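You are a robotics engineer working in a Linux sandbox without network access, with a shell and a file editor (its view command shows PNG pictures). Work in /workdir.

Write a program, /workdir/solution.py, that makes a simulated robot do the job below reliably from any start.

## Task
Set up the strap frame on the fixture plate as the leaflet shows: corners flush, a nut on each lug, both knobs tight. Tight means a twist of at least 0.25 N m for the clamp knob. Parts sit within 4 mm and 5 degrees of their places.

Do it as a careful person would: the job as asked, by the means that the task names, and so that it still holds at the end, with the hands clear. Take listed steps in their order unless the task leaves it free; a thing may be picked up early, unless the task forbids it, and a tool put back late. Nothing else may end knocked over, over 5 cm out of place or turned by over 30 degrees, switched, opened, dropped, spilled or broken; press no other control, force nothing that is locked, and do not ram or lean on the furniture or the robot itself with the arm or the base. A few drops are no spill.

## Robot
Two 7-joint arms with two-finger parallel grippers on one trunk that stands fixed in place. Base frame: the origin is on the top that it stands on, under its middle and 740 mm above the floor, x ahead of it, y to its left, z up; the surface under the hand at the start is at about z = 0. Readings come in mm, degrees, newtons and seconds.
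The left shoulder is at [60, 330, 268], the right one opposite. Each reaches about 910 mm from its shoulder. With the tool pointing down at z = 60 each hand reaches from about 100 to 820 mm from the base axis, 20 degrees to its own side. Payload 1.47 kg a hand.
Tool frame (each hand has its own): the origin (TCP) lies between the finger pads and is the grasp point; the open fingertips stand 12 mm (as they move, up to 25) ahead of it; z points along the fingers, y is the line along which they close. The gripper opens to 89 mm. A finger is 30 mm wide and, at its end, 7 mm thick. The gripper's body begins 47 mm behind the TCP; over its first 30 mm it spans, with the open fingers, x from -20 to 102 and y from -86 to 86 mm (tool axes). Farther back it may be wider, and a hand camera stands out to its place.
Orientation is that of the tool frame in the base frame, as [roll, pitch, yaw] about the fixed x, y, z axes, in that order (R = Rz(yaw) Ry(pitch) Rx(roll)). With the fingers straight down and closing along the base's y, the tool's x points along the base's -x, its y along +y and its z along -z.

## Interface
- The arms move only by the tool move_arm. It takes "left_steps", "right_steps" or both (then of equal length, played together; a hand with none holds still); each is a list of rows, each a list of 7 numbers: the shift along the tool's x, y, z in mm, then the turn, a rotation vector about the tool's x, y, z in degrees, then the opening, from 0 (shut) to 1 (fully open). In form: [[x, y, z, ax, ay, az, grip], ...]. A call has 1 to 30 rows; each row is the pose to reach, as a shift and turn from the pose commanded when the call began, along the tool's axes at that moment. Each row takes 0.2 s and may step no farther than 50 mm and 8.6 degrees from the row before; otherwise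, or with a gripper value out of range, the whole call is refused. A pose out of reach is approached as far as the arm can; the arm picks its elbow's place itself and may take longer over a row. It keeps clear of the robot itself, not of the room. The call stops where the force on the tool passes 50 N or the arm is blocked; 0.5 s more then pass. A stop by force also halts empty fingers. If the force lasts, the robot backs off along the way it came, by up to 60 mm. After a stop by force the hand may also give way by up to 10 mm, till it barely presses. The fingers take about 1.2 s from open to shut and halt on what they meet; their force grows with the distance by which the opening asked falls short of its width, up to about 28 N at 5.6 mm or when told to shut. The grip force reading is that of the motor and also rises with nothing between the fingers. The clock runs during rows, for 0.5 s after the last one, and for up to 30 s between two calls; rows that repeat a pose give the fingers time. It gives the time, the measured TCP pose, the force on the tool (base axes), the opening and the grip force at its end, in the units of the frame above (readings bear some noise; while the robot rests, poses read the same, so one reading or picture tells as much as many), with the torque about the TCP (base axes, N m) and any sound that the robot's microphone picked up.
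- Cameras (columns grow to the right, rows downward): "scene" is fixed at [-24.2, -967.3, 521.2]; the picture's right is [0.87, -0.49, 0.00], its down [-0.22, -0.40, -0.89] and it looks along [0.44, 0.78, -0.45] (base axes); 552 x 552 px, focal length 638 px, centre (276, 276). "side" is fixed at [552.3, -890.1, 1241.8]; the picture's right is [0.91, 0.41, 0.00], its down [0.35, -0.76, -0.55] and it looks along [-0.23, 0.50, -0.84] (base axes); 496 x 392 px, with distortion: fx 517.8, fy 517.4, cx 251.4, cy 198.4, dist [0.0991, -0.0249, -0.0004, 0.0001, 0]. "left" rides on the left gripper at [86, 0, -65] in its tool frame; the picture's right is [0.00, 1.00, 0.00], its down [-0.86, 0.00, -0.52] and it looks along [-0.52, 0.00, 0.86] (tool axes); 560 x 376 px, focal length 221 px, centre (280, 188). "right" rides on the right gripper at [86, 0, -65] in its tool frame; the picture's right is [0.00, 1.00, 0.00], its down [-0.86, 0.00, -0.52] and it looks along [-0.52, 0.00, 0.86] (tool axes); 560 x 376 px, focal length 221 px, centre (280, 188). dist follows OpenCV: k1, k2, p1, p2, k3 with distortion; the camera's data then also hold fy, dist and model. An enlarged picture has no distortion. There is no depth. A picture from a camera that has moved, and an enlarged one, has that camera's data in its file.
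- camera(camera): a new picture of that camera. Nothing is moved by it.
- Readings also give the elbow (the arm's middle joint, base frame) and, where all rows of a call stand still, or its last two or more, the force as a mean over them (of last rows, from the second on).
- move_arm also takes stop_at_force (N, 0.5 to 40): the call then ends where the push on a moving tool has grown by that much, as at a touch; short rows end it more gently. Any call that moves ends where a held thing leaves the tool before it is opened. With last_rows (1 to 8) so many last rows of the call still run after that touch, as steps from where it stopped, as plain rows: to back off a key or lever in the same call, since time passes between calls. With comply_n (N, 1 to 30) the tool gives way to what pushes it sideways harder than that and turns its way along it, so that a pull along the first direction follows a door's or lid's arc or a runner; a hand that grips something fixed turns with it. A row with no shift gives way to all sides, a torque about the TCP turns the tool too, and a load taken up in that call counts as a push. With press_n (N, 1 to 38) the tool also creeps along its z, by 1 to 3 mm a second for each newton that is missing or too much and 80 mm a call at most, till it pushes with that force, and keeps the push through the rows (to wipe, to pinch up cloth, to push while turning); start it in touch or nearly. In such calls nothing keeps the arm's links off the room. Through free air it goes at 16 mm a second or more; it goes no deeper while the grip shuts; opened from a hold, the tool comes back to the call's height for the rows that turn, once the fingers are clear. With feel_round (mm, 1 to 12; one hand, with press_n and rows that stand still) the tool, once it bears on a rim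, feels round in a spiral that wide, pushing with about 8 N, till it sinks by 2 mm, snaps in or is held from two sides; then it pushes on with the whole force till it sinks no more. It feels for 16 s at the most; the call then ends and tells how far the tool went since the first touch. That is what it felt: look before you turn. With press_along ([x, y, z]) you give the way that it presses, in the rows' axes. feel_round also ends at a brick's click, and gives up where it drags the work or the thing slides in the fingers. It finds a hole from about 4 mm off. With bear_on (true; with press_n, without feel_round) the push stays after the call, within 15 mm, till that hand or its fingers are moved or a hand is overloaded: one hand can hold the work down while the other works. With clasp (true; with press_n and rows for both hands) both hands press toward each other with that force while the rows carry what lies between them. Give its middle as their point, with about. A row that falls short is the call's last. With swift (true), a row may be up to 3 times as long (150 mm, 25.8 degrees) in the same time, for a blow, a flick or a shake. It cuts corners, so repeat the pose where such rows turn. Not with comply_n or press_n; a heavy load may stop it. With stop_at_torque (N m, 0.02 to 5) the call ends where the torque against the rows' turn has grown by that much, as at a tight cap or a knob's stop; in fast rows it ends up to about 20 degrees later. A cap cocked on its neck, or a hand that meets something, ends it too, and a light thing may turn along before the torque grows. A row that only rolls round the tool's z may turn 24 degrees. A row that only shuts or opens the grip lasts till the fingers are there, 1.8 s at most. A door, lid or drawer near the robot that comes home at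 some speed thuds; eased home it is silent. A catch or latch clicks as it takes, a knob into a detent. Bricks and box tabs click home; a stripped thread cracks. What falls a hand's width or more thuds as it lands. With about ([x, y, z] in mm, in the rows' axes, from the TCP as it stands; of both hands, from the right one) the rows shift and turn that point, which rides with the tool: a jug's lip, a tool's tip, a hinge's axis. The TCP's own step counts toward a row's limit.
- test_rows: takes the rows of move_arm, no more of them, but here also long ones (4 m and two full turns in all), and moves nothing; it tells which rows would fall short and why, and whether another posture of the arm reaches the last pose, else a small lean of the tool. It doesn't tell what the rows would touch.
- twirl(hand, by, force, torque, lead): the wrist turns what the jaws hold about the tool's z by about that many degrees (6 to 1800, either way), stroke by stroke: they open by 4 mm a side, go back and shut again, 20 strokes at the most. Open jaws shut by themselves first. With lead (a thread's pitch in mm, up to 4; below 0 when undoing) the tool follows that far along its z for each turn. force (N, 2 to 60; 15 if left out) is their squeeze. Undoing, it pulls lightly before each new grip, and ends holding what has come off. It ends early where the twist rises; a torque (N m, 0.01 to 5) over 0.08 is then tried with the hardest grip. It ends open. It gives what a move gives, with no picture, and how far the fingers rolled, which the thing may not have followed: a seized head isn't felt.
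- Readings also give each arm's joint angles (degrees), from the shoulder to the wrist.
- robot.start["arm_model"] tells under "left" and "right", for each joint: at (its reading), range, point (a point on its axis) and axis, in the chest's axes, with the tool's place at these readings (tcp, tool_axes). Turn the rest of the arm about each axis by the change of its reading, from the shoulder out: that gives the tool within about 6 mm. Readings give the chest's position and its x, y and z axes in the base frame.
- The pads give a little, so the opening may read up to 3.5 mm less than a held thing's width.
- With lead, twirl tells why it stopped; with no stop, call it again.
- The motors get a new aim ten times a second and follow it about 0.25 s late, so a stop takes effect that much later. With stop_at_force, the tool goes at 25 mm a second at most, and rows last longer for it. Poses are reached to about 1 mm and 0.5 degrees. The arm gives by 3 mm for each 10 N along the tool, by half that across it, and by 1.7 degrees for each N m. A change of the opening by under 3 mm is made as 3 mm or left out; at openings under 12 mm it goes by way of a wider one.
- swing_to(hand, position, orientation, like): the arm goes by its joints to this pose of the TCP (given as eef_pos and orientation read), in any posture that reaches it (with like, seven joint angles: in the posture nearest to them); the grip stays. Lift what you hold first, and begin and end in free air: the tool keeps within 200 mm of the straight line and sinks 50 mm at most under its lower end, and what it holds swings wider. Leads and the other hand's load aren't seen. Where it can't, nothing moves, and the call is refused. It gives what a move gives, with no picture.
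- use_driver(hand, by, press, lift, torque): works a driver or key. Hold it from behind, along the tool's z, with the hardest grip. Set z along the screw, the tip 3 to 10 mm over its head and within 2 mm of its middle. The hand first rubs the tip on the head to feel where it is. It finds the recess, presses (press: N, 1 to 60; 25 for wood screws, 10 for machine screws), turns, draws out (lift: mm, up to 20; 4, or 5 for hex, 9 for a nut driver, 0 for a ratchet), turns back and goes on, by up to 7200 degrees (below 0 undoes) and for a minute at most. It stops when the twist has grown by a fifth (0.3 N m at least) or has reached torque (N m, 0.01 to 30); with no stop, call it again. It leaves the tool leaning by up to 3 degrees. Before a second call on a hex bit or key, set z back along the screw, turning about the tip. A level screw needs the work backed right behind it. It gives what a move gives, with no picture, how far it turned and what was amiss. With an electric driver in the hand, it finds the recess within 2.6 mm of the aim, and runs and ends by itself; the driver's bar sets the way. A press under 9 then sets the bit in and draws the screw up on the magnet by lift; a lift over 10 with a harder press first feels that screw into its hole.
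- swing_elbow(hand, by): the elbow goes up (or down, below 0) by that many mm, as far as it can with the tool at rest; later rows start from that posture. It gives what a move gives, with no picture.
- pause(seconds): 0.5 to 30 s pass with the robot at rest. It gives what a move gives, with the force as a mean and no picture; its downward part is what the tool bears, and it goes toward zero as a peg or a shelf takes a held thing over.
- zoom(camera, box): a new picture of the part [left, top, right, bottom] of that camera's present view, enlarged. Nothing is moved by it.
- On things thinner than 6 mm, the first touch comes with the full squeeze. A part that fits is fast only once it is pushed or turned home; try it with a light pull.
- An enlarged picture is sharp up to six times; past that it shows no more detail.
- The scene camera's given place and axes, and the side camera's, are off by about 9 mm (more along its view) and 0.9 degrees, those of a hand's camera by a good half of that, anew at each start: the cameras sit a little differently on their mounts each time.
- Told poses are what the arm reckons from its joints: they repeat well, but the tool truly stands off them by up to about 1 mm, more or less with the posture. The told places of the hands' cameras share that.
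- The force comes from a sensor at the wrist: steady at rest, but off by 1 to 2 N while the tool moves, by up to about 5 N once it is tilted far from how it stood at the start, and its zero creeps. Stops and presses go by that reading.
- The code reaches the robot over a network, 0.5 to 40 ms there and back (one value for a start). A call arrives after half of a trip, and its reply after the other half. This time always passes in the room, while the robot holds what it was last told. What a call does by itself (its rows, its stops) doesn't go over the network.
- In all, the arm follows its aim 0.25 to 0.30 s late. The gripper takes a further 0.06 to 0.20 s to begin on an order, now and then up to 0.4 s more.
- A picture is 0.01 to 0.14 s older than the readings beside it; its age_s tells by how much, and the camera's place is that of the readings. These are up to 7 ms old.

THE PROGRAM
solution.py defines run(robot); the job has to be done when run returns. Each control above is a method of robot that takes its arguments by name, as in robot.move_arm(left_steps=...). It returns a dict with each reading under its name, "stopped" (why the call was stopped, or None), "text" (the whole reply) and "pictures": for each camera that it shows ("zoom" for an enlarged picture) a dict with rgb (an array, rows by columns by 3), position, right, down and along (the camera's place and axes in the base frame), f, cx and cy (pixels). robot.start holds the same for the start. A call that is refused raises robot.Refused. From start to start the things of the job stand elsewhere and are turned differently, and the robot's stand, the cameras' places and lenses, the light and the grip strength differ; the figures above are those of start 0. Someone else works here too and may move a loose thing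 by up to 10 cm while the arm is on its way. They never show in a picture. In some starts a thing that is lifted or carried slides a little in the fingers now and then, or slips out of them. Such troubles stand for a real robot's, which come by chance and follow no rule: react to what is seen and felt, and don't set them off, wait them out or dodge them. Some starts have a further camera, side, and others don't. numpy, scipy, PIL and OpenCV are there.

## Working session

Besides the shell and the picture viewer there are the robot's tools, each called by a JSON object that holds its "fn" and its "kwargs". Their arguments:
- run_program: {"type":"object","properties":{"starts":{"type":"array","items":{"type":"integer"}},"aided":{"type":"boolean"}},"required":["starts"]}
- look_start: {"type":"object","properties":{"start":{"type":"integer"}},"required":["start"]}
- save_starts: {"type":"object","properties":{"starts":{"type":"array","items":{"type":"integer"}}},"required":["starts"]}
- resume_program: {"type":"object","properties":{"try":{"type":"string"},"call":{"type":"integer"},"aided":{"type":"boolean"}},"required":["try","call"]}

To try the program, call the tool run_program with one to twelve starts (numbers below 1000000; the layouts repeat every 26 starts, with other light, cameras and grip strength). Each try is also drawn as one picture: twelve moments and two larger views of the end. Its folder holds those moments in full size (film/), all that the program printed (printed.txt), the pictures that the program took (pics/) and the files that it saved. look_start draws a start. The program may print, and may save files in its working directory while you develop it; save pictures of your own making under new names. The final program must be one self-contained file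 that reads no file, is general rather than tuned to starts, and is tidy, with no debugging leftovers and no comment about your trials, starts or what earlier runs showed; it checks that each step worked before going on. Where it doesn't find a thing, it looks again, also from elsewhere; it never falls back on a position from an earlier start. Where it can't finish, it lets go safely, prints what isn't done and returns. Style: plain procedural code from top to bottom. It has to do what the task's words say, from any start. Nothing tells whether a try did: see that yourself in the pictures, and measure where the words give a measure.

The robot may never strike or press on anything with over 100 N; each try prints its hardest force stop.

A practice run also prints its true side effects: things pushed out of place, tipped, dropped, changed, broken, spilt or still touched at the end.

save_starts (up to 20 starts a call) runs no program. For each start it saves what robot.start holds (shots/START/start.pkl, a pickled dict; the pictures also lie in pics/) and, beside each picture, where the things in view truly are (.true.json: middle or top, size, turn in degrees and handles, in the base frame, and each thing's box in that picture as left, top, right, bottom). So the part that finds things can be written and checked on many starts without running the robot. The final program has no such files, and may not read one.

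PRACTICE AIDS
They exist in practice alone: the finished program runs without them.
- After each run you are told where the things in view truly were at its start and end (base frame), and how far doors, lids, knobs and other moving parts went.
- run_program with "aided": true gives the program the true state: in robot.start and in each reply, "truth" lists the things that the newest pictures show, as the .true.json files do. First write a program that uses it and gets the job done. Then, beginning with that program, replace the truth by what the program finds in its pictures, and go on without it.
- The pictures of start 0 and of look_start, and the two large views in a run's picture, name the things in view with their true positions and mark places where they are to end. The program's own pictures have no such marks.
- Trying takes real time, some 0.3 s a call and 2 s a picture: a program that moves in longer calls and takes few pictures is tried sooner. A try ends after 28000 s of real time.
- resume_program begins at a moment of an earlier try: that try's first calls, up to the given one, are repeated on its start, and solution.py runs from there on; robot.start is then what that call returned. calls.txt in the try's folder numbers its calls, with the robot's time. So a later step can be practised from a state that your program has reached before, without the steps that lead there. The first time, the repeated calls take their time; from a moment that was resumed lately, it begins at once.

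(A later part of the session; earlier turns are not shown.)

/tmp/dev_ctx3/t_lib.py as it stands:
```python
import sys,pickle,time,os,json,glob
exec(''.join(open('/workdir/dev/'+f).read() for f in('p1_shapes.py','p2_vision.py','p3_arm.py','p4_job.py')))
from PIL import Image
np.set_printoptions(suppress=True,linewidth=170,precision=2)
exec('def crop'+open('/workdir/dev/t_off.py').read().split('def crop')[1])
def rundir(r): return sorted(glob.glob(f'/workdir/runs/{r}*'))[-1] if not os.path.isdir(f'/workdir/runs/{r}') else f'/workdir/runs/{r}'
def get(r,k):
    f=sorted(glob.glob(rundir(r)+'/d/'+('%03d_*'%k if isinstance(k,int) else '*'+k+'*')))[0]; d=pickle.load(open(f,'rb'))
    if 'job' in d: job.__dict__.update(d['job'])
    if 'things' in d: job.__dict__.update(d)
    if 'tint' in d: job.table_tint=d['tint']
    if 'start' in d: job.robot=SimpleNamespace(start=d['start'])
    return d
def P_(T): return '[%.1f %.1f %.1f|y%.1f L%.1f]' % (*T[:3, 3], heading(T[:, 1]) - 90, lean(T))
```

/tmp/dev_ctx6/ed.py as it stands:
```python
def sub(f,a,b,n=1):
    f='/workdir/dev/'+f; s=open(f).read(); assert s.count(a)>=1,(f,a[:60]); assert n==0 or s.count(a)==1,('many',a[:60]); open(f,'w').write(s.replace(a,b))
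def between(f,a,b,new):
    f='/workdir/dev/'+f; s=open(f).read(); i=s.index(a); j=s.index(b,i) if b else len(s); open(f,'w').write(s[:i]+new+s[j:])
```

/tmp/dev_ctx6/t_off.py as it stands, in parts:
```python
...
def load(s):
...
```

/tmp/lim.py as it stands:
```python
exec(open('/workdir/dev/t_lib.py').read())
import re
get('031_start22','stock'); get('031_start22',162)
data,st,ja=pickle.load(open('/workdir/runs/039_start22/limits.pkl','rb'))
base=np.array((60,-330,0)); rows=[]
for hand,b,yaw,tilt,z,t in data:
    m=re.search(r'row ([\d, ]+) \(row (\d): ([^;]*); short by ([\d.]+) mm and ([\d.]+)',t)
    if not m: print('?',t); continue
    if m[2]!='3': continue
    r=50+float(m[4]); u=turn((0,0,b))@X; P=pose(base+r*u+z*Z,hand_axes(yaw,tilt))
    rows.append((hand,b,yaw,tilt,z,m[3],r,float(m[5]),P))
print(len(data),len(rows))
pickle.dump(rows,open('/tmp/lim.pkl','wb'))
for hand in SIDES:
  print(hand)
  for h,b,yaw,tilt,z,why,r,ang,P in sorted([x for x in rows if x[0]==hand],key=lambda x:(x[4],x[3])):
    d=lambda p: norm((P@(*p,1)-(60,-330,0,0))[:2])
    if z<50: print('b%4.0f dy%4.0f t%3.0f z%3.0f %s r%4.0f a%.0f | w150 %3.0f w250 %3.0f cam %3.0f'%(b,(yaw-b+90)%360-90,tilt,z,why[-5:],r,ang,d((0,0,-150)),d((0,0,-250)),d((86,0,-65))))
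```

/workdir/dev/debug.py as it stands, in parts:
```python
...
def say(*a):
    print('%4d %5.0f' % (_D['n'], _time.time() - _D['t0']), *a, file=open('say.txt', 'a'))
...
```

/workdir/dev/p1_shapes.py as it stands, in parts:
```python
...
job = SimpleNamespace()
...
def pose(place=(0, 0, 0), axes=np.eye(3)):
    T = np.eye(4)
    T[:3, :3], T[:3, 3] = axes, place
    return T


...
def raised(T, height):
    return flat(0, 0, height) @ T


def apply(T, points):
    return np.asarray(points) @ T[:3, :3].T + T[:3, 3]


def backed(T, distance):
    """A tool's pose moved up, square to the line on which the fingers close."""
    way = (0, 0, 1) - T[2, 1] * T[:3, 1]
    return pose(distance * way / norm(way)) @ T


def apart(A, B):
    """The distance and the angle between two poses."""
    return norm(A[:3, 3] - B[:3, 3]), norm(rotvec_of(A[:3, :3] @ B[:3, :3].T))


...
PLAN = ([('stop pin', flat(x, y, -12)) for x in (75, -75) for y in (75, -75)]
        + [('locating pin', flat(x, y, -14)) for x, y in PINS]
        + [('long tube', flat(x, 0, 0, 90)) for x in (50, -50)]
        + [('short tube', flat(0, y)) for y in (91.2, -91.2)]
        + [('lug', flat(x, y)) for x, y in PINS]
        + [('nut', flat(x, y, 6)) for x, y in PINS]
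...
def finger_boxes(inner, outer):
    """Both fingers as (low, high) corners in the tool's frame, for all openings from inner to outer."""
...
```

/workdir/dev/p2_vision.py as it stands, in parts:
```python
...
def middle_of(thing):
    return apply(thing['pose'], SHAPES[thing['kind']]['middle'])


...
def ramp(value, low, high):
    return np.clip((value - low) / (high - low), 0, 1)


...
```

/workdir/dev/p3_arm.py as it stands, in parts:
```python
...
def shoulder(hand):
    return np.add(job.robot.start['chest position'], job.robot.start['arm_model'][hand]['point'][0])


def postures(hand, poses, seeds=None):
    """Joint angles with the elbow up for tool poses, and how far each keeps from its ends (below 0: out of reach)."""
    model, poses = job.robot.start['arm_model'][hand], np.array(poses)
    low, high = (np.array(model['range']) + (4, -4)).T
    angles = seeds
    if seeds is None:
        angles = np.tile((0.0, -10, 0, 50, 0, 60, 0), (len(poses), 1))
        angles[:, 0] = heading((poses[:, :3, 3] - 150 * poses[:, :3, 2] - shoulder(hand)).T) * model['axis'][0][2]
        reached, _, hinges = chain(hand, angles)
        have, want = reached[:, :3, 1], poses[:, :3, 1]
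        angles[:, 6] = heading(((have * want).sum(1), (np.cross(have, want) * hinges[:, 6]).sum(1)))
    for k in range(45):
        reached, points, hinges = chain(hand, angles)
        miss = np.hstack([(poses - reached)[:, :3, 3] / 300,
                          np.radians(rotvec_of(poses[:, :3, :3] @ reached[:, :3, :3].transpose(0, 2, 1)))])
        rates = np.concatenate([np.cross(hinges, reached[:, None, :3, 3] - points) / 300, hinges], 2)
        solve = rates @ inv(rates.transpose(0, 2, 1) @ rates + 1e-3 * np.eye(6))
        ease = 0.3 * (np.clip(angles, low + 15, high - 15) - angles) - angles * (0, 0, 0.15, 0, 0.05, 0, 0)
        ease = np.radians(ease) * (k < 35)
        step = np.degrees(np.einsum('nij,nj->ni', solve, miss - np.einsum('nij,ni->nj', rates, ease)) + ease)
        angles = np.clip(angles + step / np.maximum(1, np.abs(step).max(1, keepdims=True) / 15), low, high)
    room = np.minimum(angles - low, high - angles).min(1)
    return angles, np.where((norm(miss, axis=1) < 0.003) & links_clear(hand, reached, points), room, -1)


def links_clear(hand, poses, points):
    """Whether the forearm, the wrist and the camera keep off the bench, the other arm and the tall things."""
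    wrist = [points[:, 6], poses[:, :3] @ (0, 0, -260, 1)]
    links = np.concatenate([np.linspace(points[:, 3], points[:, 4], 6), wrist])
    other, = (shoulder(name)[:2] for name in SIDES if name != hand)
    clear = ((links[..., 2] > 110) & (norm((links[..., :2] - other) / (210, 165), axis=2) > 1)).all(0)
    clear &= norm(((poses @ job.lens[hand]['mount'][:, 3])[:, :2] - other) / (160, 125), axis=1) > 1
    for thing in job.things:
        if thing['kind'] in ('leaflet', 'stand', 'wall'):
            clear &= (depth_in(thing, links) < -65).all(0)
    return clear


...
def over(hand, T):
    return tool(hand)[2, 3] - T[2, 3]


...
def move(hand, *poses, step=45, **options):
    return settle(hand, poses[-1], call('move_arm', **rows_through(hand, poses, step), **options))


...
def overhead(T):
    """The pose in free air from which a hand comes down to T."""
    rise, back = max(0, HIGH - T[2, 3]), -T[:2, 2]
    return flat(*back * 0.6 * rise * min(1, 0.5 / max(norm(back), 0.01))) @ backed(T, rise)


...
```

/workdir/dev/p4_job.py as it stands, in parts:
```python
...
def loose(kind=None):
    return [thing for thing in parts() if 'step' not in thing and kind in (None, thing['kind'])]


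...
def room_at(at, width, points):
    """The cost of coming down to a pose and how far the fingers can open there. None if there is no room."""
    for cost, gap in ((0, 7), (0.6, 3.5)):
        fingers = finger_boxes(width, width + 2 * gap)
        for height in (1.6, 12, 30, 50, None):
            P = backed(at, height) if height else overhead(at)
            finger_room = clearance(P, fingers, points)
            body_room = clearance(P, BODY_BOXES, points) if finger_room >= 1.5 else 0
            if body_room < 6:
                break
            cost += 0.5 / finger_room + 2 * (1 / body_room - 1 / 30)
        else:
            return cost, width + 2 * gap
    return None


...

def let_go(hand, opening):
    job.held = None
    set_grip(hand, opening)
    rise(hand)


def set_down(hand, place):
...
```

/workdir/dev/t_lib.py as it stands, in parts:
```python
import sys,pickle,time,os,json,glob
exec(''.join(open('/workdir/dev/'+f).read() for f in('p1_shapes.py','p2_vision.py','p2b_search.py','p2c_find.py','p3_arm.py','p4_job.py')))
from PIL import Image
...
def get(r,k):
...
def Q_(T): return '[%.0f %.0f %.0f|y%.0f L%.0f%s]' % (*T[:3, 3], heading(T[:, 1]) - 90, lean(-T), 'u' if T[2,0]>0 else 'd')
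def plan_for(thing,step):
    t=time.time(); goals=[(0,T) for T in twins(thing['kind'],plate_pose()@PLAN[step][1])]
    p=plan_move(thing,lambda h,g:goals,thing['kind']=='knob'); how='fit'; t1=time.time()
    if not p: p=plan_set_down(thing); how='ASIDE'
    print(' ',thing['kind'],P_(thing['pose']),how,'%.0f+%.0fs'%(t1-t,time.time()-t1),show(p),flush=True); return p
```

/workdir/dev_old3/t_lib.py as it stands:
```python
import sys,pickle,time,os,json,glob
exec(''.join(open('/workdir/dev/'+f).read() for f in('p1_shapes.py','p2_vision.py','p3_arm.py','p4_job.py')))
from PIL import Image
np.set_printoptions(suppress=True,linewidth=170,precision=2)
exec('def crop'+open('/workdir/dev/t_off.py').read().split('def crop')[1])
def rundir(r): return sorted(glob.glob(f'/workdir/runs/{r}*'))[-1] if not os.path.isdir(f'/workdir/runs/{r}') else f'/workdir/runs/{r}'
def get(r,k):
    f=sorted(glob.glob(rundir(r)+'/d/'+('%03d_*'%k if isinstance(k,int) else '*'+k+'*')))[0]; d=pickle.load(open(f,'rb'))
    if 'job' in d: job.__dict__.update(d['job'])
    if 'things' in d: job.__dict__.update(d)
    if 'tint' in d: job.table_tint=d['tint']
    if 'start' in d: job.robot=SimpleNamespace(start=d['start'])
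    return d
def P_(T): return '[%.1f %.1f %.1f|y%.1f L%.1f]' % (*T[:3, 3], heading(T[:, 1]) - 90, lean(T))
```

```bash
cd /workdir && export OMP_NUM_THREADS=1; ls shots 2>/dev/null | tr '\n' ' '; cat > /tmp/dist.py <<'E'
import glob,re,numpy as np,os
seen={}
for f in sorted(glob.glob('/workdir/runs/*/say.txt')):
    n=int(re.search(r'start(\d+)',f)[1])%26
    for l in open(f):
        if ' stock ' in l:
            it=re.findall(r'([a-z ]+) [\d.]+ \[([-\d.]+) ([-\d.]+) [-\d.]+\|y([-\d.]+)',l)
            if len(it)>=20: seen[n]=it
            break
for n in sorted(seen):
    r=sorted((min(np.hypot(float(x)-60,abs(float(y))-330),999),k.strip(),x,y,a) for k,x,y,a in seen[n])
    c=sorted((np.hypot(float(x),float(y)),k.strip()) for k,x,y,a in seen[n])
    print(n,['%.0f %s (%s %s y%s)'%t for t in r[:3]],'%.0f %s'%c[0])
E
python /tmp/dist.py; sed -i 's/if z<50: print/if z>50 and why.endswith("body") and abs(b)<40: print/' /tmp/lim.py; python /tmp/lim.py
```

```text
0 1 10 11 12 2 3 4 5 6 7 8 9 0 ['105 stop pin (111.4 -238.0 y-6.5)', '117 stop pin (166.1 -379.0 y1.7)', '119 stop pin (85.6 -446.4 y-0.4)'] 104 short tube
1 ['115 knob (94.9 -219.9 y7.6)', '137 long tube (156.3 232.8 y-171.4)', '183 locating pin (97.9 -150.7 y-0.3)'] 180 locating pin
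2 ['138 locating pin (140.4 -217.6 y-6.0)', '158 stop pin (215.6 -359.9 y-4.2)', '192 stop pin (102.4 -517.1 y-0.7)'] 163 bar
3 ['120 long tube (103.3 217.9 y13.9)', '154 stop pin (112.6 -185.2 y13.8)', '178 nut (155.0 -179.0 y24.6)'] 163 short tube
4 ['178 locating pin (191.9 -210.4 y-3.0)', '194 long tube (166.7 492.0 y-232.7)', '225 stop pin (197.3 -151.7 y2.6)'] 198 stop pin
5 ['130 long tube (145.4 428.5 y-183.9)', '139 stop pin (72.4 -191.6 y2.3)', '159 nut (128.4 -186.8 y-122.8)'] 101 stop pin
6 ['113 stop pin (169.5 -359.6 y-2.4)', '166 long tube (95.9 167.5 y25.9)', '198 knob (80.8 -133.3 y48.8)'] 145 locating pin
7 ['109 long tube (168.4 339.6 y-264.8)', '142 locating pin (195.0 -287.1 y-0.2)', '155 stop pin (165.8 -443.8 y8.1)'] 164 stop pin
8 ['108 stop pin (150.3 -270.6 y3.8)', '117 bar (142.7 246.7 y77.0)', '164 long tube (81.3 492.5 y-229.0)'] 149 stop pin
9 ['136 long tube (175.4 402.7 y-250.3)', '155 knob (193.5 -250.6 y39.8)', '213 stop pin (153.3 -139.0 y1.8)'] 156 nut
10 ['135 bar (119.1 451.5 y55.5)', '209 knob (265.7 -294.0 y55.8)', '234 stop pin (164.0 -120.3 y-8.1)'] 142 stop pin
11 ['162 stop pin (217.2 -369.5 y0.1)', '182 short tube (239.7 299.6 y-233.1)', '218 long tube (169.3 140.9 y80.6)'] 118 stop pin
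12 ['137 stop pin (190.2 -287.3 y11.1)', '150 long tube (193.1 261.4 y87.3)', '225 knob (278.2 -383.7 y61.1)'] 170 stop pin
13 ['133 knob (170.4 -404.8 y60.3)', '161 long tube (221.2 327.6 y-249.0)', '197 stop pin (149.2 -154.4 y-1.8)'] 182 stop pin
15 ['166 short tube (194.7 233.3 y55.0)', '182 long tube (87.5 149.6 y5.5)', '204 locating pin (204.5 -186.3 y-4.5)'] 173 long tube
22 ['96 nut (155.4 -324.3 y2.9)', '127 stop pin (142.3 -233.6 y-1.1)', '131 bar (181.7 282.6 y56.4)'] 184 stop pin
357 346
left
b   8 dy 236 t-40 z 80  body r 118 a0 | w150 190 w250 247 cam 199
b  39 dy 199 t-40 z 80  body r 110 a0 | w150 203 w250 267 cam 215
b  -9 dy 235 t-36 z 80  body r 118 a0 | w150 184 w250 236 cam 201
b  39 dy 192 t-16 z 80  body r 102 a0 | w150 143 w250 171 cam 202
b   1 dy  55 t 32 z 80  body r 117 a0 | w150 174 w250 220 cam 100
b  18 dy  -2 t 55 z 80  body r 113 a0 | w150 236 w250 317 cam 117
right
b  24 dy 126 t-42 z 80  body r 116 a0 | w150 193 w250 254 cam 199
b  32 dy 168 t-41 z 80  body r 115 a0 | w150 212 w250 277 cam 221
b  12 dy 185 t-39 z 80  body r 112 a0 | w150 205 w250 268 cam 220
b -19 dy 138 t-37 z 80  body r 119 a0 | w150 196 w250 253 cam 211
b  24 dy 184 t-37 z 80  body r 108 a0 | w150 198 w250 258 cam 216
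b -28 dy 221 t-36 z 80  body r 118 a0 | w150 194 w250 249 cam 211
b  -5 dy 150 t-29 z 80  body r 118 a0 | w150 186 w250 233 cam 217
b  -7 dy 131 t-28 z 80  body r 119 a0 | w150 174 w250 215 cam 206
b  26 dy 176 t-27 z 80  body r 108 a0 | w150 177 w250 223 cam 214
b  34 dy 176 t-19 z 80  body r 106 a0 | w150 155 w250 188 cam 208
b  -9 dy 212 t-19 z 80  body r 116 a0 | w150 159 w250 189 cam 210
b  21 dy 218 t-14 z 80  body r 113 a0 | w150 144 w250 166 cam 201
b  32 dy -33 t 31 z 80  body r 116 a0 | w150 185 w250 234 cam  85
b  26 dy -58 t 47 z 80  body r 116 a0 | w150 198 w250 263 cam 110
b  12 dy 191 t-38 z150  body r 101 a0 | w150 192 w250 253 cam 208
b -24 dy 175 t-32 z150  body r 100 a0 | w150 179 w250 232 cam 207
b -31 dy 160 t-31 z150  body r 104 a0 | w150 179 w250 230 cam 208
b -35 dy 136 t-30 z150  body r 107 a0 | w150 169 w250 215 cam 198
b  14 dy 180 t-28 z150  body r  97 a0 | w150 167 w250 214 cam 203
b  16 dy 213 t-28 z150  body r 104 a0 | w150 167 w250 211 cam 201
b  19 dy 202 t-25 z150  body r 100 a0 | w150 161 w250 203 cam 202
b  21 dy 206 t-17 z150  body r 100 a0 | w150 140 w250 167 cam 196
b  34 dy 166 t-11 z150  body r 104 a0 | w150 132 w250 151 cam 199
b -23 dy 218 t -5 z150  body r 122 a0 | w150 132 w250 139 cam 201
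b -23 dy 160 t -3 z150  body r 122 a0 | w150 129 w250 133 cam 208
b -34 dy 186 t -2 z150  body r 125 a0 | w150 130 w250 134 cam 213
b  -6 dy  41 t 34 z150  body r 113 a0 | w150 185 w250 238 cam  89
b  -0 dy -55 t 40 z150  body r 107 a0 | w150 181 w250 239 cam  96
b  35 dy -45 t 56 z150  body r 104 a0 | w150 211 w250 290 cam 108
```

```bash
cd /workdir && cat > /tmp/near.py <<'E'
import glob,re,numpy as np
for f in sorted(glob.glob('/workdir/runs/0[12]*/say.txt')+glob.glob('/workdir/runs/03[01]*/say.txt')):
    L=open(f).read().split('\n')
    for i,l in enumerate(L):
        m=re.search(r' plan ([a-z ]+) (\[[^\]]*\]).* (left|right) cost ([\d.]+) w(\d+) pick \[([-\d.]+) ([-\d.]+) ([-\d.]+)\|y([-\d.]+) L([\d.]+)',l)
        if m:
            x,y,z=map(float,m.group(6,7,8)); r=np.hypot(x-60,abs(y)-330)
            if r<135:
                nxt=next((k for k in L[i+1:] if ' TROUBLE' in k or ' STEP' in k),'')
                print(f.split('/')[-2],int(f.split('start')[1].split('/')[0])%26,m[1],m[2],m[3],m[4],'r%.0f b%.0f z%.0f y%s L%s'%(r,np.degrees(np.arctan2(abs(y)-330,x-60)),z,m[9],m[10]),nxt[10:70])
E
python /tmp/near.py | tail -70; grep -n "def ramp" -A4 dev/p2*.py; grep -n "backed(" dev/p2*.py
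```

```text
017_start3 3 long tube [102.8 217.1 -0.0|y13.9 L0.0] right 7.6 r130 b-53 z31 y13.9 L36.0  STEP 6 long tube [50.  0.] 104
017_start5 5 long tube [144.8 425.2 0.0|y-184.2 L0.0] left 5.5 r135 b44 z33 y-184.2 L30.0  TROUBLE the left arm does not reach there
017_start6 6 stop pin [169.5 -361.2 0.0|y0.9 L0.0] right 4.9 r121 b16 z47 y-194.1 L30.0  STEP 1 stop pin [ 75. -75.] 15
019_start4 4 long tube [-11.1 -275.5 0.0|y42.8 L0.0] left 10.6 r122 b-89 z31 y-137.2 L36.0  STEP 7 long tube [-50.   0.] 134
019_start7 7 long tube [167.3 340.1 0.0|y-264.8 L0.0] left 10.0 r115 b26 z40 y-84.8 L42.0  TROUBLE the fingers met something on their way down to the 
019_start7 7 long tube [167.4 340.2 -0.0|y-265.0 L0.0] left 11.6 r115 b26 z40 y-85.0 L42.0  TROUBLE the left arm does not reach there
019_start7 7 long tube [167.4 340.2 -0.0|y-265.0 L0.0] left 11.6 r115 b-15 z40 y-265.0 L42.0  TROUBLE the left arm does not reach there
019_start7 7 long tube [167.4 340.2 -0.0|y-265.0 L0.0] right 12.8 r121 b-22 z42 y-265.0 L42.0  TROUBLE the long tube has shifted in the fingers
019_start8 8 stop pin [150.9 -273.1 0.0|y6.8 L0.0] right 5.4 r114 b-32 z47 y-143.2 L30.0  STEP 2 stop pin [-75.  75.] 26
019_start8 8 bar [142.6 244.5 0.0|y77.1 L0.0] left 7.2 r125 b-50 z29 y77.1 L36.0  STEP 15 bar [  0. -50.] 268
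020_start1 1 knob [93.8 -220.1 0.0|y9.3 L0.0] left 4.9 r120 b-71 z34 y-140.7 L24.0  STEP 19 knob [  0. -50.] 288
020_start3 3 long tube [102.8 216.9 0.0|y-166.0 L0.0] left 10.8 r135 b-49 z32 y14.0 L36.0  STEP 7 long tube [-50.   0.] 184
022_start33 7 long tube [167.8 340.3 0.0|y-264.8 L0.0] left 9.9 r116 b26 z40 y-84.8 L42.0  TROUBLE the fingers met something on their way down to the 
022_start33 7 long tube [168.1 340.5 0.0|y-265.0 L0.0] left 10.8 r116 b26 z40 y-85.0 L42.0  TROUBLE the fingers met something on their way down to the 
022_start33 7 long tube [168.0 340.3 0.0|y-264.8 L0.0] left 11.8 r116 b-15 z40 y-264.8 L42.0  TROUBLE the fingers met something on their way down to the 
022_start33 7 long tube [168.1 340.3 0.0|y-264.8 L0.0] left 12.5 r122 b32 z42 y-84.8 L42.0  STEP 8 short tube [ 0.  91.2] 144
023_start26 0 stop pin [85.2 -447.3 0.0|y-6.4 L0.0] right 4.6 r127 b78 z47 y-261.4 L30.0  STEP 1 stop pin [ 75. -75.] 15
023_start26 0 stop pin [109.6 -239.0 0.0|y-8.9 L0.0] right 4.7 r111 b-62 z47 y-113.9 L30.0  STEP 3 stop pin [-75. -75.] 37
023_start26 0 stop pin [165.9 -379.7 0.0|y-3.1 L0.0] right 5.0 r124 b25 z47 y-198.1 L30.0  STEP 4 locating pin [ 25. 125.] 48
023_start33 7 long tube [168.0 340.3 0.0|y-264.8 L0.0] left 11.8 r116 b26 z40 y-84.8 L42.0  TROUBLE the left arm does not reach there
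023_start33 7 long tube [168.0 340.2 0.0|y-264.7 L0.0] left 11.6 r116 b-15 z40 y-264.7 L42.0  TROUBLE the left arm does not reach there
023_start33 7 long tube [168.4 341.2 0.0|y-264.8 L0.0] right 12.8 r121 b-21 z42 y-264.8 L42.0  TROUBLE the long tube has slipped out of the fingers
024_start53 1 knob [94.4 -220.4 0.0|y67.4 L0.0] left 4.9 r120 b-71 z34 y-142.6 L24.0  STEP 18 knob [ 0. 50.] 235
024_start58 6 stop pin [171.9 -358.1 0.0|y-5.7 L0.0] right 4.7 r122 b14 z47 y-200.7 L30.0  STEP 3 stop pin [-75. -75.] 37
024_start60 8 stop pin [151.5 -272.0 -0.0|y5.9 L0.0] left 4.9 r115 b-33 z47 y-129.1 L30.0  STEP 2 stop pin [-75.  75.] 26
024_start60 8 bar [142.4 245.2 0.0|y77.0 L0.0] left 7.2 r125 b-50 z29 y77.0 L36.0  STEP 15 bar [  0. -50.] 193
026_start85 7 long tube [168.8 340.5 -0.0|y-264.9 L0.0] left 11.6 r117 b26 z40 y-84.9 L42.0  TROUBLE the left arm does not reach there
026_start85 7 long tube [168.8 340.5 -0.0|y-264.9 L0.0] left 11.6 r116 b-15 z40 y-264.9 L42.0  TROUBLE the left arm does not reach there
026_start85 7 long tube [168.3 342.1 0.0|y-264.8 L0.0] right 12.8 r121 b-20 z42 y-264.8 L42.0  TROUBLE the right arm does not reach there
027_start110 6 stop pin [168.5 -360.1 0.0|y-3.1 L0.0] right 4.7 r120 b16 z47 y-198.1 L30.0  STEP 2 stop pin [-75.  75.] 26
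027_start110 6 long tube [109.0 248.0 1.8|y-154.1 L11.5] left 10.6 r113 b-39 z37 y-154.1 L37.3  STEP 8 short tube [ 0.  91.2] 108
027_start112 8 stop pin [152.4 -272.2 0.0|y8.7 L0.0] left 5.0 r116 b-33 z47 y-126.3 L30.0  STEP 1 stop pin [ 75. -75.] 15
027_start112 8 bar [142.1 246.0 0.0|y77.1 L0.0] left 7.2 r134 b-55 z30 y77.1 L30.0  STEP 15 bar [  0. -50.] 217
028_start104 0 stop pin [84.9 -446.1 0.0|y-2.9 L0.0] right 4.6 r126 b78 z47 y-257.9 L30.0  TROUBLE the stop pin has slipped out of the fingers
028_start104 0 stop pin [110.7 -237.9 -0.0|y-15.9 L0.0] right 4.7 r112 b-61 z47 y-120.9 L30.0  STEP 2 stop pin [-75.  75.] 31
028_start104 0 stop pin [165.2 -378.7 0.0|y8.1 L0.0] right 5.0 r123 b25 z47 y-201.9 L30.0  TROUBLE the stop pin has slipped out of the fingers
028_start105 1 knob [95.3 -220.5 0.0|y7.6 L0.0] left 4.9 r120 b-70 z34 y-142.4 L24.0  STEP 18 knob [ 0. 50.] 219
028_start111 7 long tube [168.6 340.1 0.0|y-264.8 L0.0] left 11.8 r116 b26 z40 y-84.8 L42.0  TROUBLE the left arm does not reach there
028_start111 7 long tube [167.1 338.5 0.0|y-264.0 L0.0] left 11.6 r116 b-16 z40 y-264.0 L42.0  TROUBLE the left arm does not reach there
028_start111 7 long tube [168.7 341.9 0.0|y-264.8 L0.0] right 12.8 r121 b-20 z42 y-264.8 L42.0  TROUBLE the right arm does not reach there
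028_start133 3 long tube [102.0 218.5 0.0|y14.1 L0.0] left 10.8 r133 b-49 z32 y14.1 L36.0  STEP 7 long tube [-50.   0.] 92
028_start137 7 long tube [168.0 340.0 0.0|y-264.8 L0.0] left 11.8 r116 b26 z40 y-84.8 L42.0  TROUBLE the left arm does not reach there
028_start137 7 long tube [168.0 339.9 0.0|y-264.8 L0.0] left 11.6 r116 b-15 z40 y-264.8 L42.0  TROUBLE the left arm does not reach there
028_start137 7 long tube [168.1 340.9 0.0|y-264.8 L0.0] right 12.8 r121 b-21 z42 y-264.8 L42.0  TROUBLE the long tube has slipped out of the fingers
029_start156 0 stop pin [85.6 -446.4 0.0|y-0.4 L0.0] right 4.6 r126 b77 z47 y-255.4 L30.0  STEP 1 stop pin [ 75. -75.] 15
029_start156 0 stop pin [111.4 -238.0 0.0|y-6.5 L0.0] right 4.7 r112 b-60 z47 y-126.5 L30.0  STEP 2 stop pin [-75.  75.] 26
029_start156 0 stop pin [166.1 -379.0 0.0|y1.7 L0.0] right 4.6 r124 b25 z47 y-208.3 L30.0  TROUBLE the stop pin is not where it was
029_start157 1 knob [94.9 -219.9 0.0|y7.6 L0.0] left 4.9 r121 b-71 z34 y-142.4 L24.0  STEP 18 knob [ 0. 50.] 251
029_start162 6 stop pin [169.5 -359.6 0.0|y-2.4 L0.0] right 4.7 r121 b15 z47 y-197.4 L30.0  STEP 3 stop pin [-75. -75.] 43
029_start163 7 long tube [168.4 339.6 0.0|y-264.8 L0.0] left 11.8 r116 b-15 z40 y-264.8 L42.0  TROUBLE the left arm does not reach there
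029_start163 7 long tube [168.4 340.2 0.0|y-264.8 L0.0] left 11.6 r116 b26 z40 y-84.8 L42.0  TROUBLE the left arm does not reach there
029_start163 7 long tube [168.6 338.9 0.0|y-264.8 L0.0] right 9.5 r134 b-31 z33 y-264.8 L30.0  TROUBLE the right arm does not reach there
029_start164 8 stop pin [150.3 -270.6 0.0|y3.8 L0.0] left 4.9 r115 b-34 z47 y-131.2 L30.0  STEP 1 stop pin [ 75. -75.] 15
029_start164 8 bar [143.7 245.5 0.0|y77.2 L0.0] left 7.2 r126 b-50 z29 y77.2 L36.0  STEP 15 bar [  0. -50.] 202
031_start22 22 stop pin [142.3 -233.6 0.0|y-1.1 L0.0] left 4.3 r132 b-49 z48 y-151.1 L24.0  STEP 2 stop pin [-75.  75.] 26
dev/p2_vision.py:225:def ramp(value, low, high):
dev/p2_vision.py-226-    return np.clip((value - low) / (high - low), 0, 1)
dev/p2_vision.py-227-
dev/p2_vision.py-228-
dev/p2_vision.py-229-def coarse(view, image):
```

```bash
cd /workdir && grep -E "STEP|TROUBLE|plan|find|stock|NO ROUTE|ASIDE" runs/031_start22/say.txt | sed -n '/STEP 13/,$p' | cut -c1-260 | head -50
```

```text
 558   798 STEP 13 nut [ -25. -125.] 161
 558   800 plan nut [155.4 -324.3 0.0|y2.9 L0.0] 2s None 162
 558   800 ASIDE nut [155.4 -324.3 0.0|y2.9 L0.0]
 558   802 plan nut [155.4 -324.3 0.0|y2.9 L0.0] 2s None 163
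 558   802 TROUBLE there is no way to grip the nut
 559   806 TROUBLE no camera can be brought to look at the work
 588   850 find 165 4v r240 NEW nut 0.31 [377.2 26.4 51.5|y-90.0 L90.0];
 588   850 STEP 13 nut [ -25. -125.] 166
 617   902 find 167 4v r51 NEW
 715  1006 stock 168 rack 0.92 [289.8 -320.2 0.0|y-180.0 L0.0]; rail 0.44 [409.4 -330.0 -0.0|y0.1 L0.0]; bar 0.97 [181.4 282.7 0.0|y56.3 L0.0]; bar 0.86 [550.7 336.4 0.0|y75.1 L0.0]; knob 0.88 [215.4 -224.8 0.0|y21.9 L0.0]; knob 0.84 [529.0 -293.5 0.0|y8.0 L0.
 715  1009 plan nut [155.6 -324.5 0.0|y2.6 L0.0] 2s None 169
 715  1009 ASIDE nut [155.6 -324.5 0.0|y2.6 L0.0]
 715  1011 plan nut [155.6 -324.5 0.0|y2.6 L0.0] 2s None 170
 715  1011 TROUBLE there is no way to grip the nut
 744  1056 find 171 4v r181 NEW nut 0.66 [155.7 -324.4 0.0|y1.9 L0.0];
 773  1086 find 172 4v r240 NEW
 773  1086 STEP 13 nut [ -25. -125.] 173
 773  1088 plan nut [155.7 -324.4 0.0|y1.9 L0.0] 2s None 174
 773  1088 ASIDE nut [155.7 -324.4 0.0|y1.9 L0.0]
 773  1090 plan nut [155.7 -324.4 0.0|y1.9 L0.0] 2s None 175
 773  1090 TROUBLE there is no way to grip the nut
 802  1124 find 176 4v r181 NEW nut 0.65 [155.8 -324.5 0.0|y1.5 L0.0];
 831  1156 find 177 4v r240 NEW
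 831  1156 STEP 13 nut [ -25. -125.] 178
 925  1254 stock 179 rack 0.92 [289.8 -320.2 0.0|y-180.0 L0.0]; rail 0.44 [409.4 -330.0 -0.0|y0.1 L0.0]; bar 0.89 [550.4 336.0 0.0|y75.2 L0.0]; bar 0.74 [181.5 282.2 0.0|y56.3 L0.0]; knob 0.76 [214.9 -224.9 0.0|y21.5 L0.0]; knob 0.76 [528.8 -293.7 -0.0|y7.9 L0
 925  1256 plan nut [155.6 -323.9 0.0|y1.4 L0.0] 2s None 180
 925  1256 ASIDE nut [155.6 -323.9 0.0|y1.4 L0.0]
 925  1259 plan nut [155.6 -323.9 0.0|y1.4 L0.0] 2s None 181
 925  1259 TROUBLE there is no way to grip the nut
 926  1276 TROUBLE no camera can be brought to look at the work
 955  1320 find 183 4v r240 NEW nut 0.32 [368.3 6.3 51.5|y-267.9 L90.0];
 955  1320 STEP 13 nut [ -25. -125.] 184
 984  1371 find 185 4v r51 NEW
1078  1492 stock 186 rack 0.92 [289.8 -320.2 0.0|y-180.0 L0.0]; rail 0.44 [409.4 -330.0 -0.0|y0.1 L0.0]; bar 0.97 [181.5 282.5 0.0|y56.4 L0.0]; bar 0.86 [550.6 336.3 0.0|y75.2 L0.0]; knob 0.89 [215.4 -224.9 0.0|y21.7 L0.0]; knob 0.79 [528.9 -293.5 -0.0|y7.6 L0
1078  1495 plan nut [155.6 -324.5 0.0|y2.2 L0.0] 2s None 187
1078  1495 ASIDE nut [155.6 -324.5 0.0|y2.2 L0.0]
1078  1497 plan nut [155.6 -324.5 0.0|y2.2 L0.0] 2s None 188
1078  1497 TROUBLE there is no way to grip the nut
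1107  1542 find 189 4v r181 NEW nut 0.62 [155.7 -324.5 0.0|y2.0 L0.0];
1136  1571 find 190 4v r240 NEW
1136  1571 STEP 13 nut [ -25. -125.] 191
1136  1573 plan nut [155.7 -324.5 0.0|y2.0 L0.0] 2s None 192
1136  1573 ASIDE nut [155.7 -324.5 0.0|y2.0 L0.0]
1136  1576 plan nut [155.7 -324.5 0.0|y2.0 L0.0] 2s None 193
1136  1576 TROUBLE there is no way to grip the nut
1165  1610 find 194 4v r181 NEW nut 0.65 [155.8 -324.4 0.0|y2.0 L0.0];
1194  1639 find 195 4v r240 NEW
1194  1639 STEP 13 nut [ -25. -125.] 196
1194  1641 plan nut [155.8 -324.4 0.0|y2.0 L0.0] 2s None 197
1194  1641 ASIDE nut [155.8 -324.4 0.0|y2.0 L0.0]
```

```bash
cd /workdir && export OMP_NUM_THREADS=1; cat > /tmp/fitlim.py <<'E'
exec(open('/workdir/dev/t_lib.py').read())
rows=pickle.load(open('/tmp/lim.pkl','rb')); base=np.array((60,-330,0))
rows=[x for x in rows if x[5].endswith('body') and x[4]<=80 and (x[3]<-20 or x[3]>42)]
print(len(rows))
B=finger_boxes(31,31)
for name,f in dict(
  tip=lambda P,q:norm(P[:3,3]+q[0]*P[:3,2]-base-(q[1],0,q[2]))-q[3],
  tipc=lambda P,q:min(norm(apply(P,(0,s*20,q[0]))-base-(q[1],0,q[2])) for s in(1,-1))-q[3],
  tcpe=lambda P,q:norm((P[:3,3]+q[0]*P[:3,2]-base-(q[1],0,q[2]))*(1,1,q[4]))-q[3],
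  tcpe2=lambda P,q:min(norm((apply(P,(0,s*q[5],q[0]))-base-(q[1],0,q[2]))*(1,1,q[4])) for s in(1,-1))-q[3],
  ).items():
    r=least_squares(lambda q:[f(x[-1],q) for x in rows],(15,10,70,90,1,20),loss='soft_l1',f_scale=2)
    e=np.array([f(x[-1],r.x) for x in rows]); print(name,r.x.round(1),np.percentile(e,(0,5,25,50,75,95,100)))
for x,k in zip(rows,e):
    if abs(k)>3: print(x[0],np.round(x[1:5]),round((x[2]-x[1]+90)%360-90),round(x[6]),round(k,1))
E
python /tmp/fitlim.py
```

```text
124
tip [ -5.7  13.6  78.6 106.4   1.   20. ] [-9.92 -8.23 -3.04 -0.04  2.75  6.54 16.47]
tipc [12.2 15.8 59.4 87.8  1.  20. ] [-7.47 -3.82 -1.2  -0.09  1.43  4.   14.37]
tcpe [ -4.6  13.8  69.5 106.8  -1.3  20. ] [-11.19  -7.75  -3.31  -0.09   2.87   6.67  15.41]
tcpe2 [ 9.6 15.4 55.7 92.2  1.3 15.7] [-4.79 -2.68 -0.89 -0.03  0.87  3.05 14.01]
left [72. 21. 50. 80.] -51 105 -4.8
left [ 62. 113.  48.  80.] 51 117 5.4
right [ 84. 224. -25.  45.] 140 109 5.5
right [-77.  74. -21.  29.] 151 94 4.5
right [-98.  75. -23.  45.] 173 93 4.8
right [ 32. 200. -41.  80.] 168 115 3.1
right [ 24. 151. -42.  80.] 126 116 -3.7
right [ 55. 279. -29.  29.] 224 110 8.5
right [-82. 140. -23.  45.] 223 100 -3.7
right [ 26. -32.  47.  80.] -58 116 -3.8
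right [ 87. 218. -25.  45.] 130 118 14.0
```

```bash
cd /workdir && export OMP_NUM_THREADS=1 PYTHONPATH=$PYTHONPATH:/workdir/dev; cat > /tmp/e1.py <<'E'
from ed import *
between('p1_shapes.py','def backed(T, distance):','def apart(A, B):','')
sub('p3_arm.py','''def postures(hand, poses, seeds=None):''','''def from_column(T, opening=30):
    """The way from the foot of the nearer column to the nearer fingertip. The robot keeps them about 88 apart."""
    foot = shoulder('left' if T[1, 3] > 0 else 'right') + (15, 0, -209)
    return min(apply(T, [(0, side * (opening / 2 + 4), 12) for side in (1, -1)]) - foot, key=norm)


def backed(T, distance):
    """A tool's pose moved up, and out if a column is near, square to the line on which the fingers close."""
    out = from_column(T)[:2]
    way = np.append(0.55 * (norm(out) < 91) * out / norm(out), 1)
    way -= (way @ T[:3, 1]) * T[:3, 1]
    return pose(distance * way / norm(way)) @ T


def postures(hand, poses, seeds=None):''')
sub('p3_arm.py','''    clear = ((links[..., 2] > 110) & (norm((links[..., :2] - other) / (210, 165), axis=2) > 1)).all(0)
''','''    berth = np.where(links[..., 2:] > 200, (210, 165), (160, 125))
    clear = ((links[..., 2] > 110) & (norm((links[..., :2] - other) / berth, axis=2) > 1)).all(0)
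''')
sub('p4_job.py','''            if body_room < 6:
                break
            cost += 0.5 / finger_room + 2 * (1 / body_room - 1 / 30)
''','''            column_room = norm(from_column(P, width + 2 * gap))
            if body_room < 6 or column_room < 85:
                break
            cost += 0.5 / finger_room + 2 * (1 / body_room - 1 / 30) + ramp(column_room, 93, 85)
''')
sub('p4_job.py','''def let_go(hand, opening):
    job.held = None
''','''def let_go(hand, opening):
    """Takes the push off the load, opens the fingers and clears the work."""
    job.held, push = None, over(hand, job.aim[hand])
    if push > 0.3:
        move(hand, raised(job.aim[hand], push))
''')
E
cat dev/ed.py; python /tmp/e1.py; grep -n "def hand_axes" -B16 dev/p1_shapes.py | head -30
cat > /tmp/t1.py <<'E'
exec(open('/workdir/dev/t_lib.py').read())
get('031_start22','stock'); get('031_start22',162); job.mishaps=[]; job.refused=[]
th=loose('nut')[0]; job.reading={'left_grip_width':0,'right_grip_width':0}
for k in range(4):
    p=plan_for(th,13)
    if not p: break
    at=p.pick.pose@p.grip; print([round(norm(from_column(backed(at,h),p.pick.opening)),1) for h in (0,12,30,50)],Q_(overhead(at)),postures(p.hand,[at,overhead(at)])); job.refused.append((p.hand,at))
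for r,kinds in (('029_start156',['stop pin']),('029_start162',['stop pin']),('029_start164',['stop pin','bar']),('029_start163',['long tube']),('029_start157',['knob'])):
    get(r,'stock'); job.mishaps=[]; job.refused=[]; print(r)
    for kind in kinds:
        for th in loose(kind):
            if np.hypot(middle_of(th)[0]-60,abs(middle_of(th)[1])-330)<140:
                p=plan_for(th,[k for k,_ in PLAN].index(kind))
                if p: at=p.pick.pose@p.grip; print('     ',[round(norm(from_column(backed(at,h),p.pick.opening)),1) for h in (0,12,30,50)],(backed(at,50)-at)[:3,3])
E
python /tmp/t1.py
```

```text
def sub(f,a,b,n=1):
    f='/workdir/dev/'+f; s=open(f).read(); assert s.count(a)>=1,(f,a[:60]); assert n==0 or s.count(a)==1,('many',a[:60]); open(f,'w').write(s.replace(a,b))
def between(f,a,b,new):
    f='/workdir/dev/'+f; s=open(f).read(); i=s.index(a); j=s.index(b,i) if b else len(s); open(f,'w').write(s[:i]+new+s[j:])
56-
57-
58-def apart(A, B):
59-    """The distance and the angle between two poses."""
60-    return norm(A[:3, 3] - B[:3, 3]), norm(rotvec_of(A[:3, :3] @ B[:3, :3].T))
61-
62-
63-def heading(direction):
64-    return np.degrees(np.arctan2(direction[1], direction[0]))
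65-
66-
67-def lean(T):
68-    """The angle between a pose's z and the vertical."""
69-    return np.degrees(np.arccos(np.clip(T[..., 2, 2], -1, 1)))
70-
71-
72:def hand_axes(yaw, tilt):
  nut [155.4 -324.3 0.0|y2.9 L0.0] ASIDE 2+2s None
029_start156
  stop pin [85.6 -446.4 0.0|y-0.4 L0.0] fit 6+0s right cost 4.6 w25 pick [87 -453 47|y-255 L30d] -> [406.6 -44.6 5.9|y-135.0 L0.0] tool [412 -40 53|y-135 L30d] open 39/39 hover 0.0 grip [ 5.5  0.  25.5]
      [np.float64(118.6), np.float64(117.0), np.float64(116.8), np.float64(119.8)] [ 0.  0. 50.]
  stop pin [111.4 -238.0 0.0|y-6.5 L0.0] fit 7+0s left cost 3.4 w25 pick [113 -234 42|y-111 L18d] -> [406.6 -44.6 5.9|y-225.0 L0.0] tool [410 -48 47|y-225 L18d] open 39/39 hover 0.0 grip [ 3.4  0.  17.5]
      [np.float64(106.3), np.float64(103.7), np.float64(102.3), np.float64(104.4)] [ 0.  0. 50.]
  stop pin [166.1 -379.0 0.0|y1.7 L0.0] fit 7+0s right cost 4.7 w25 pick [172 -382 47|y-208 L30d] -> [406.6 -44.6 5.9|y-135.0 L0.0] tool [412 -40 53|y-135 L30d] open 39/39 hover 0.0 grip [ 5.5  0.  25.5]
      [np.float64(109.4), np.float64(107.6), np.float64(107.4), np.float64(110.7)] [ 0.  0. 50.]
029_start162
  stop pin [169.5 -359.6 0.0|y-2.4 L0.0] fit 9+0s right cost 4.9 w25 pick [176 -362 47|y-197 L30d] -> [405.6 55.5 6.0|y-135.0 L0.0] tool [411 61 53|y-135 L30d] open 39/39 hover 0.0 grip [ 5.5  0.  25.5]
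      [np.float64(105.2), np.float64(103.3), np.float64(103.1), np.float64(106.5)] [ 0.  0. 50.]
029_start164
  stop pin [150.3 -270.6 0.0|y3.8 L0.0] fit 6+0s left cost 3.3 w25 pick [152 -267 42|y-116 L18d] -> [406.4 255.5 5.8|y-195.0 L0.0] tool [411 254 47|y-195 L18d] open 39/39 hover 0.0 grip [ 3.4  0.  17.5]
      [np.float64(93.5), np.float64(96.2), np.float64(102.9), np.float64(113.2)] [10.37 21.11 44.13]
  bar [142.7 246.7 0.0|y77.0 L0.0] fit 7+0s right cost 7.4 w22 pick [141 241 31|y77 L24d] -> [331.4 230.5 42.8|y-180.0 L0.0] tool [338 230 74|y-180 L24d] open 36/36 hover 0.0 grip [4.2 0.  7.9]
      [np.float64(99.7), np.float64(95.7), np.float64(92.3), np.float64(92.5)] [ 0.  0. 50.]
029_start163
  long tube [168.4 339.6 0.0|y-264.8 L0.0] fit 9+0s right cost 8.1 w25 pick [173 286 34|y-265 L24d] -> [381.2 -20.7 17.9|y-90.0 L0.0] tool [381 33 52|y-90 L24d] open 39/39 hover 0.0 grip [-43.2   0.   10.7]
      [np.float64(92.4), np.float64(90.3), np.float64(90.3), np.float64(94.3)] [  1.28 -14.09  47.96]
029_start157
  knob [94.9 -219.9 0.0|y7.6 L0.0] ASIDE 0+4s left cost 4.4 w39 pick [99 -217 35|y-142 L18d] -> [105.0 -70.0 0.0|y-240.0 L0.0] tool [107 -74 35|y-240 L18d] open 53/53 hover 0.0 grip [ 2.8  0.  11.4]
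      [np.float64(101.7), np.float64(98.1), np.float64(95.4), np.float64(96.2)] [ 0.  0. 50.]
```

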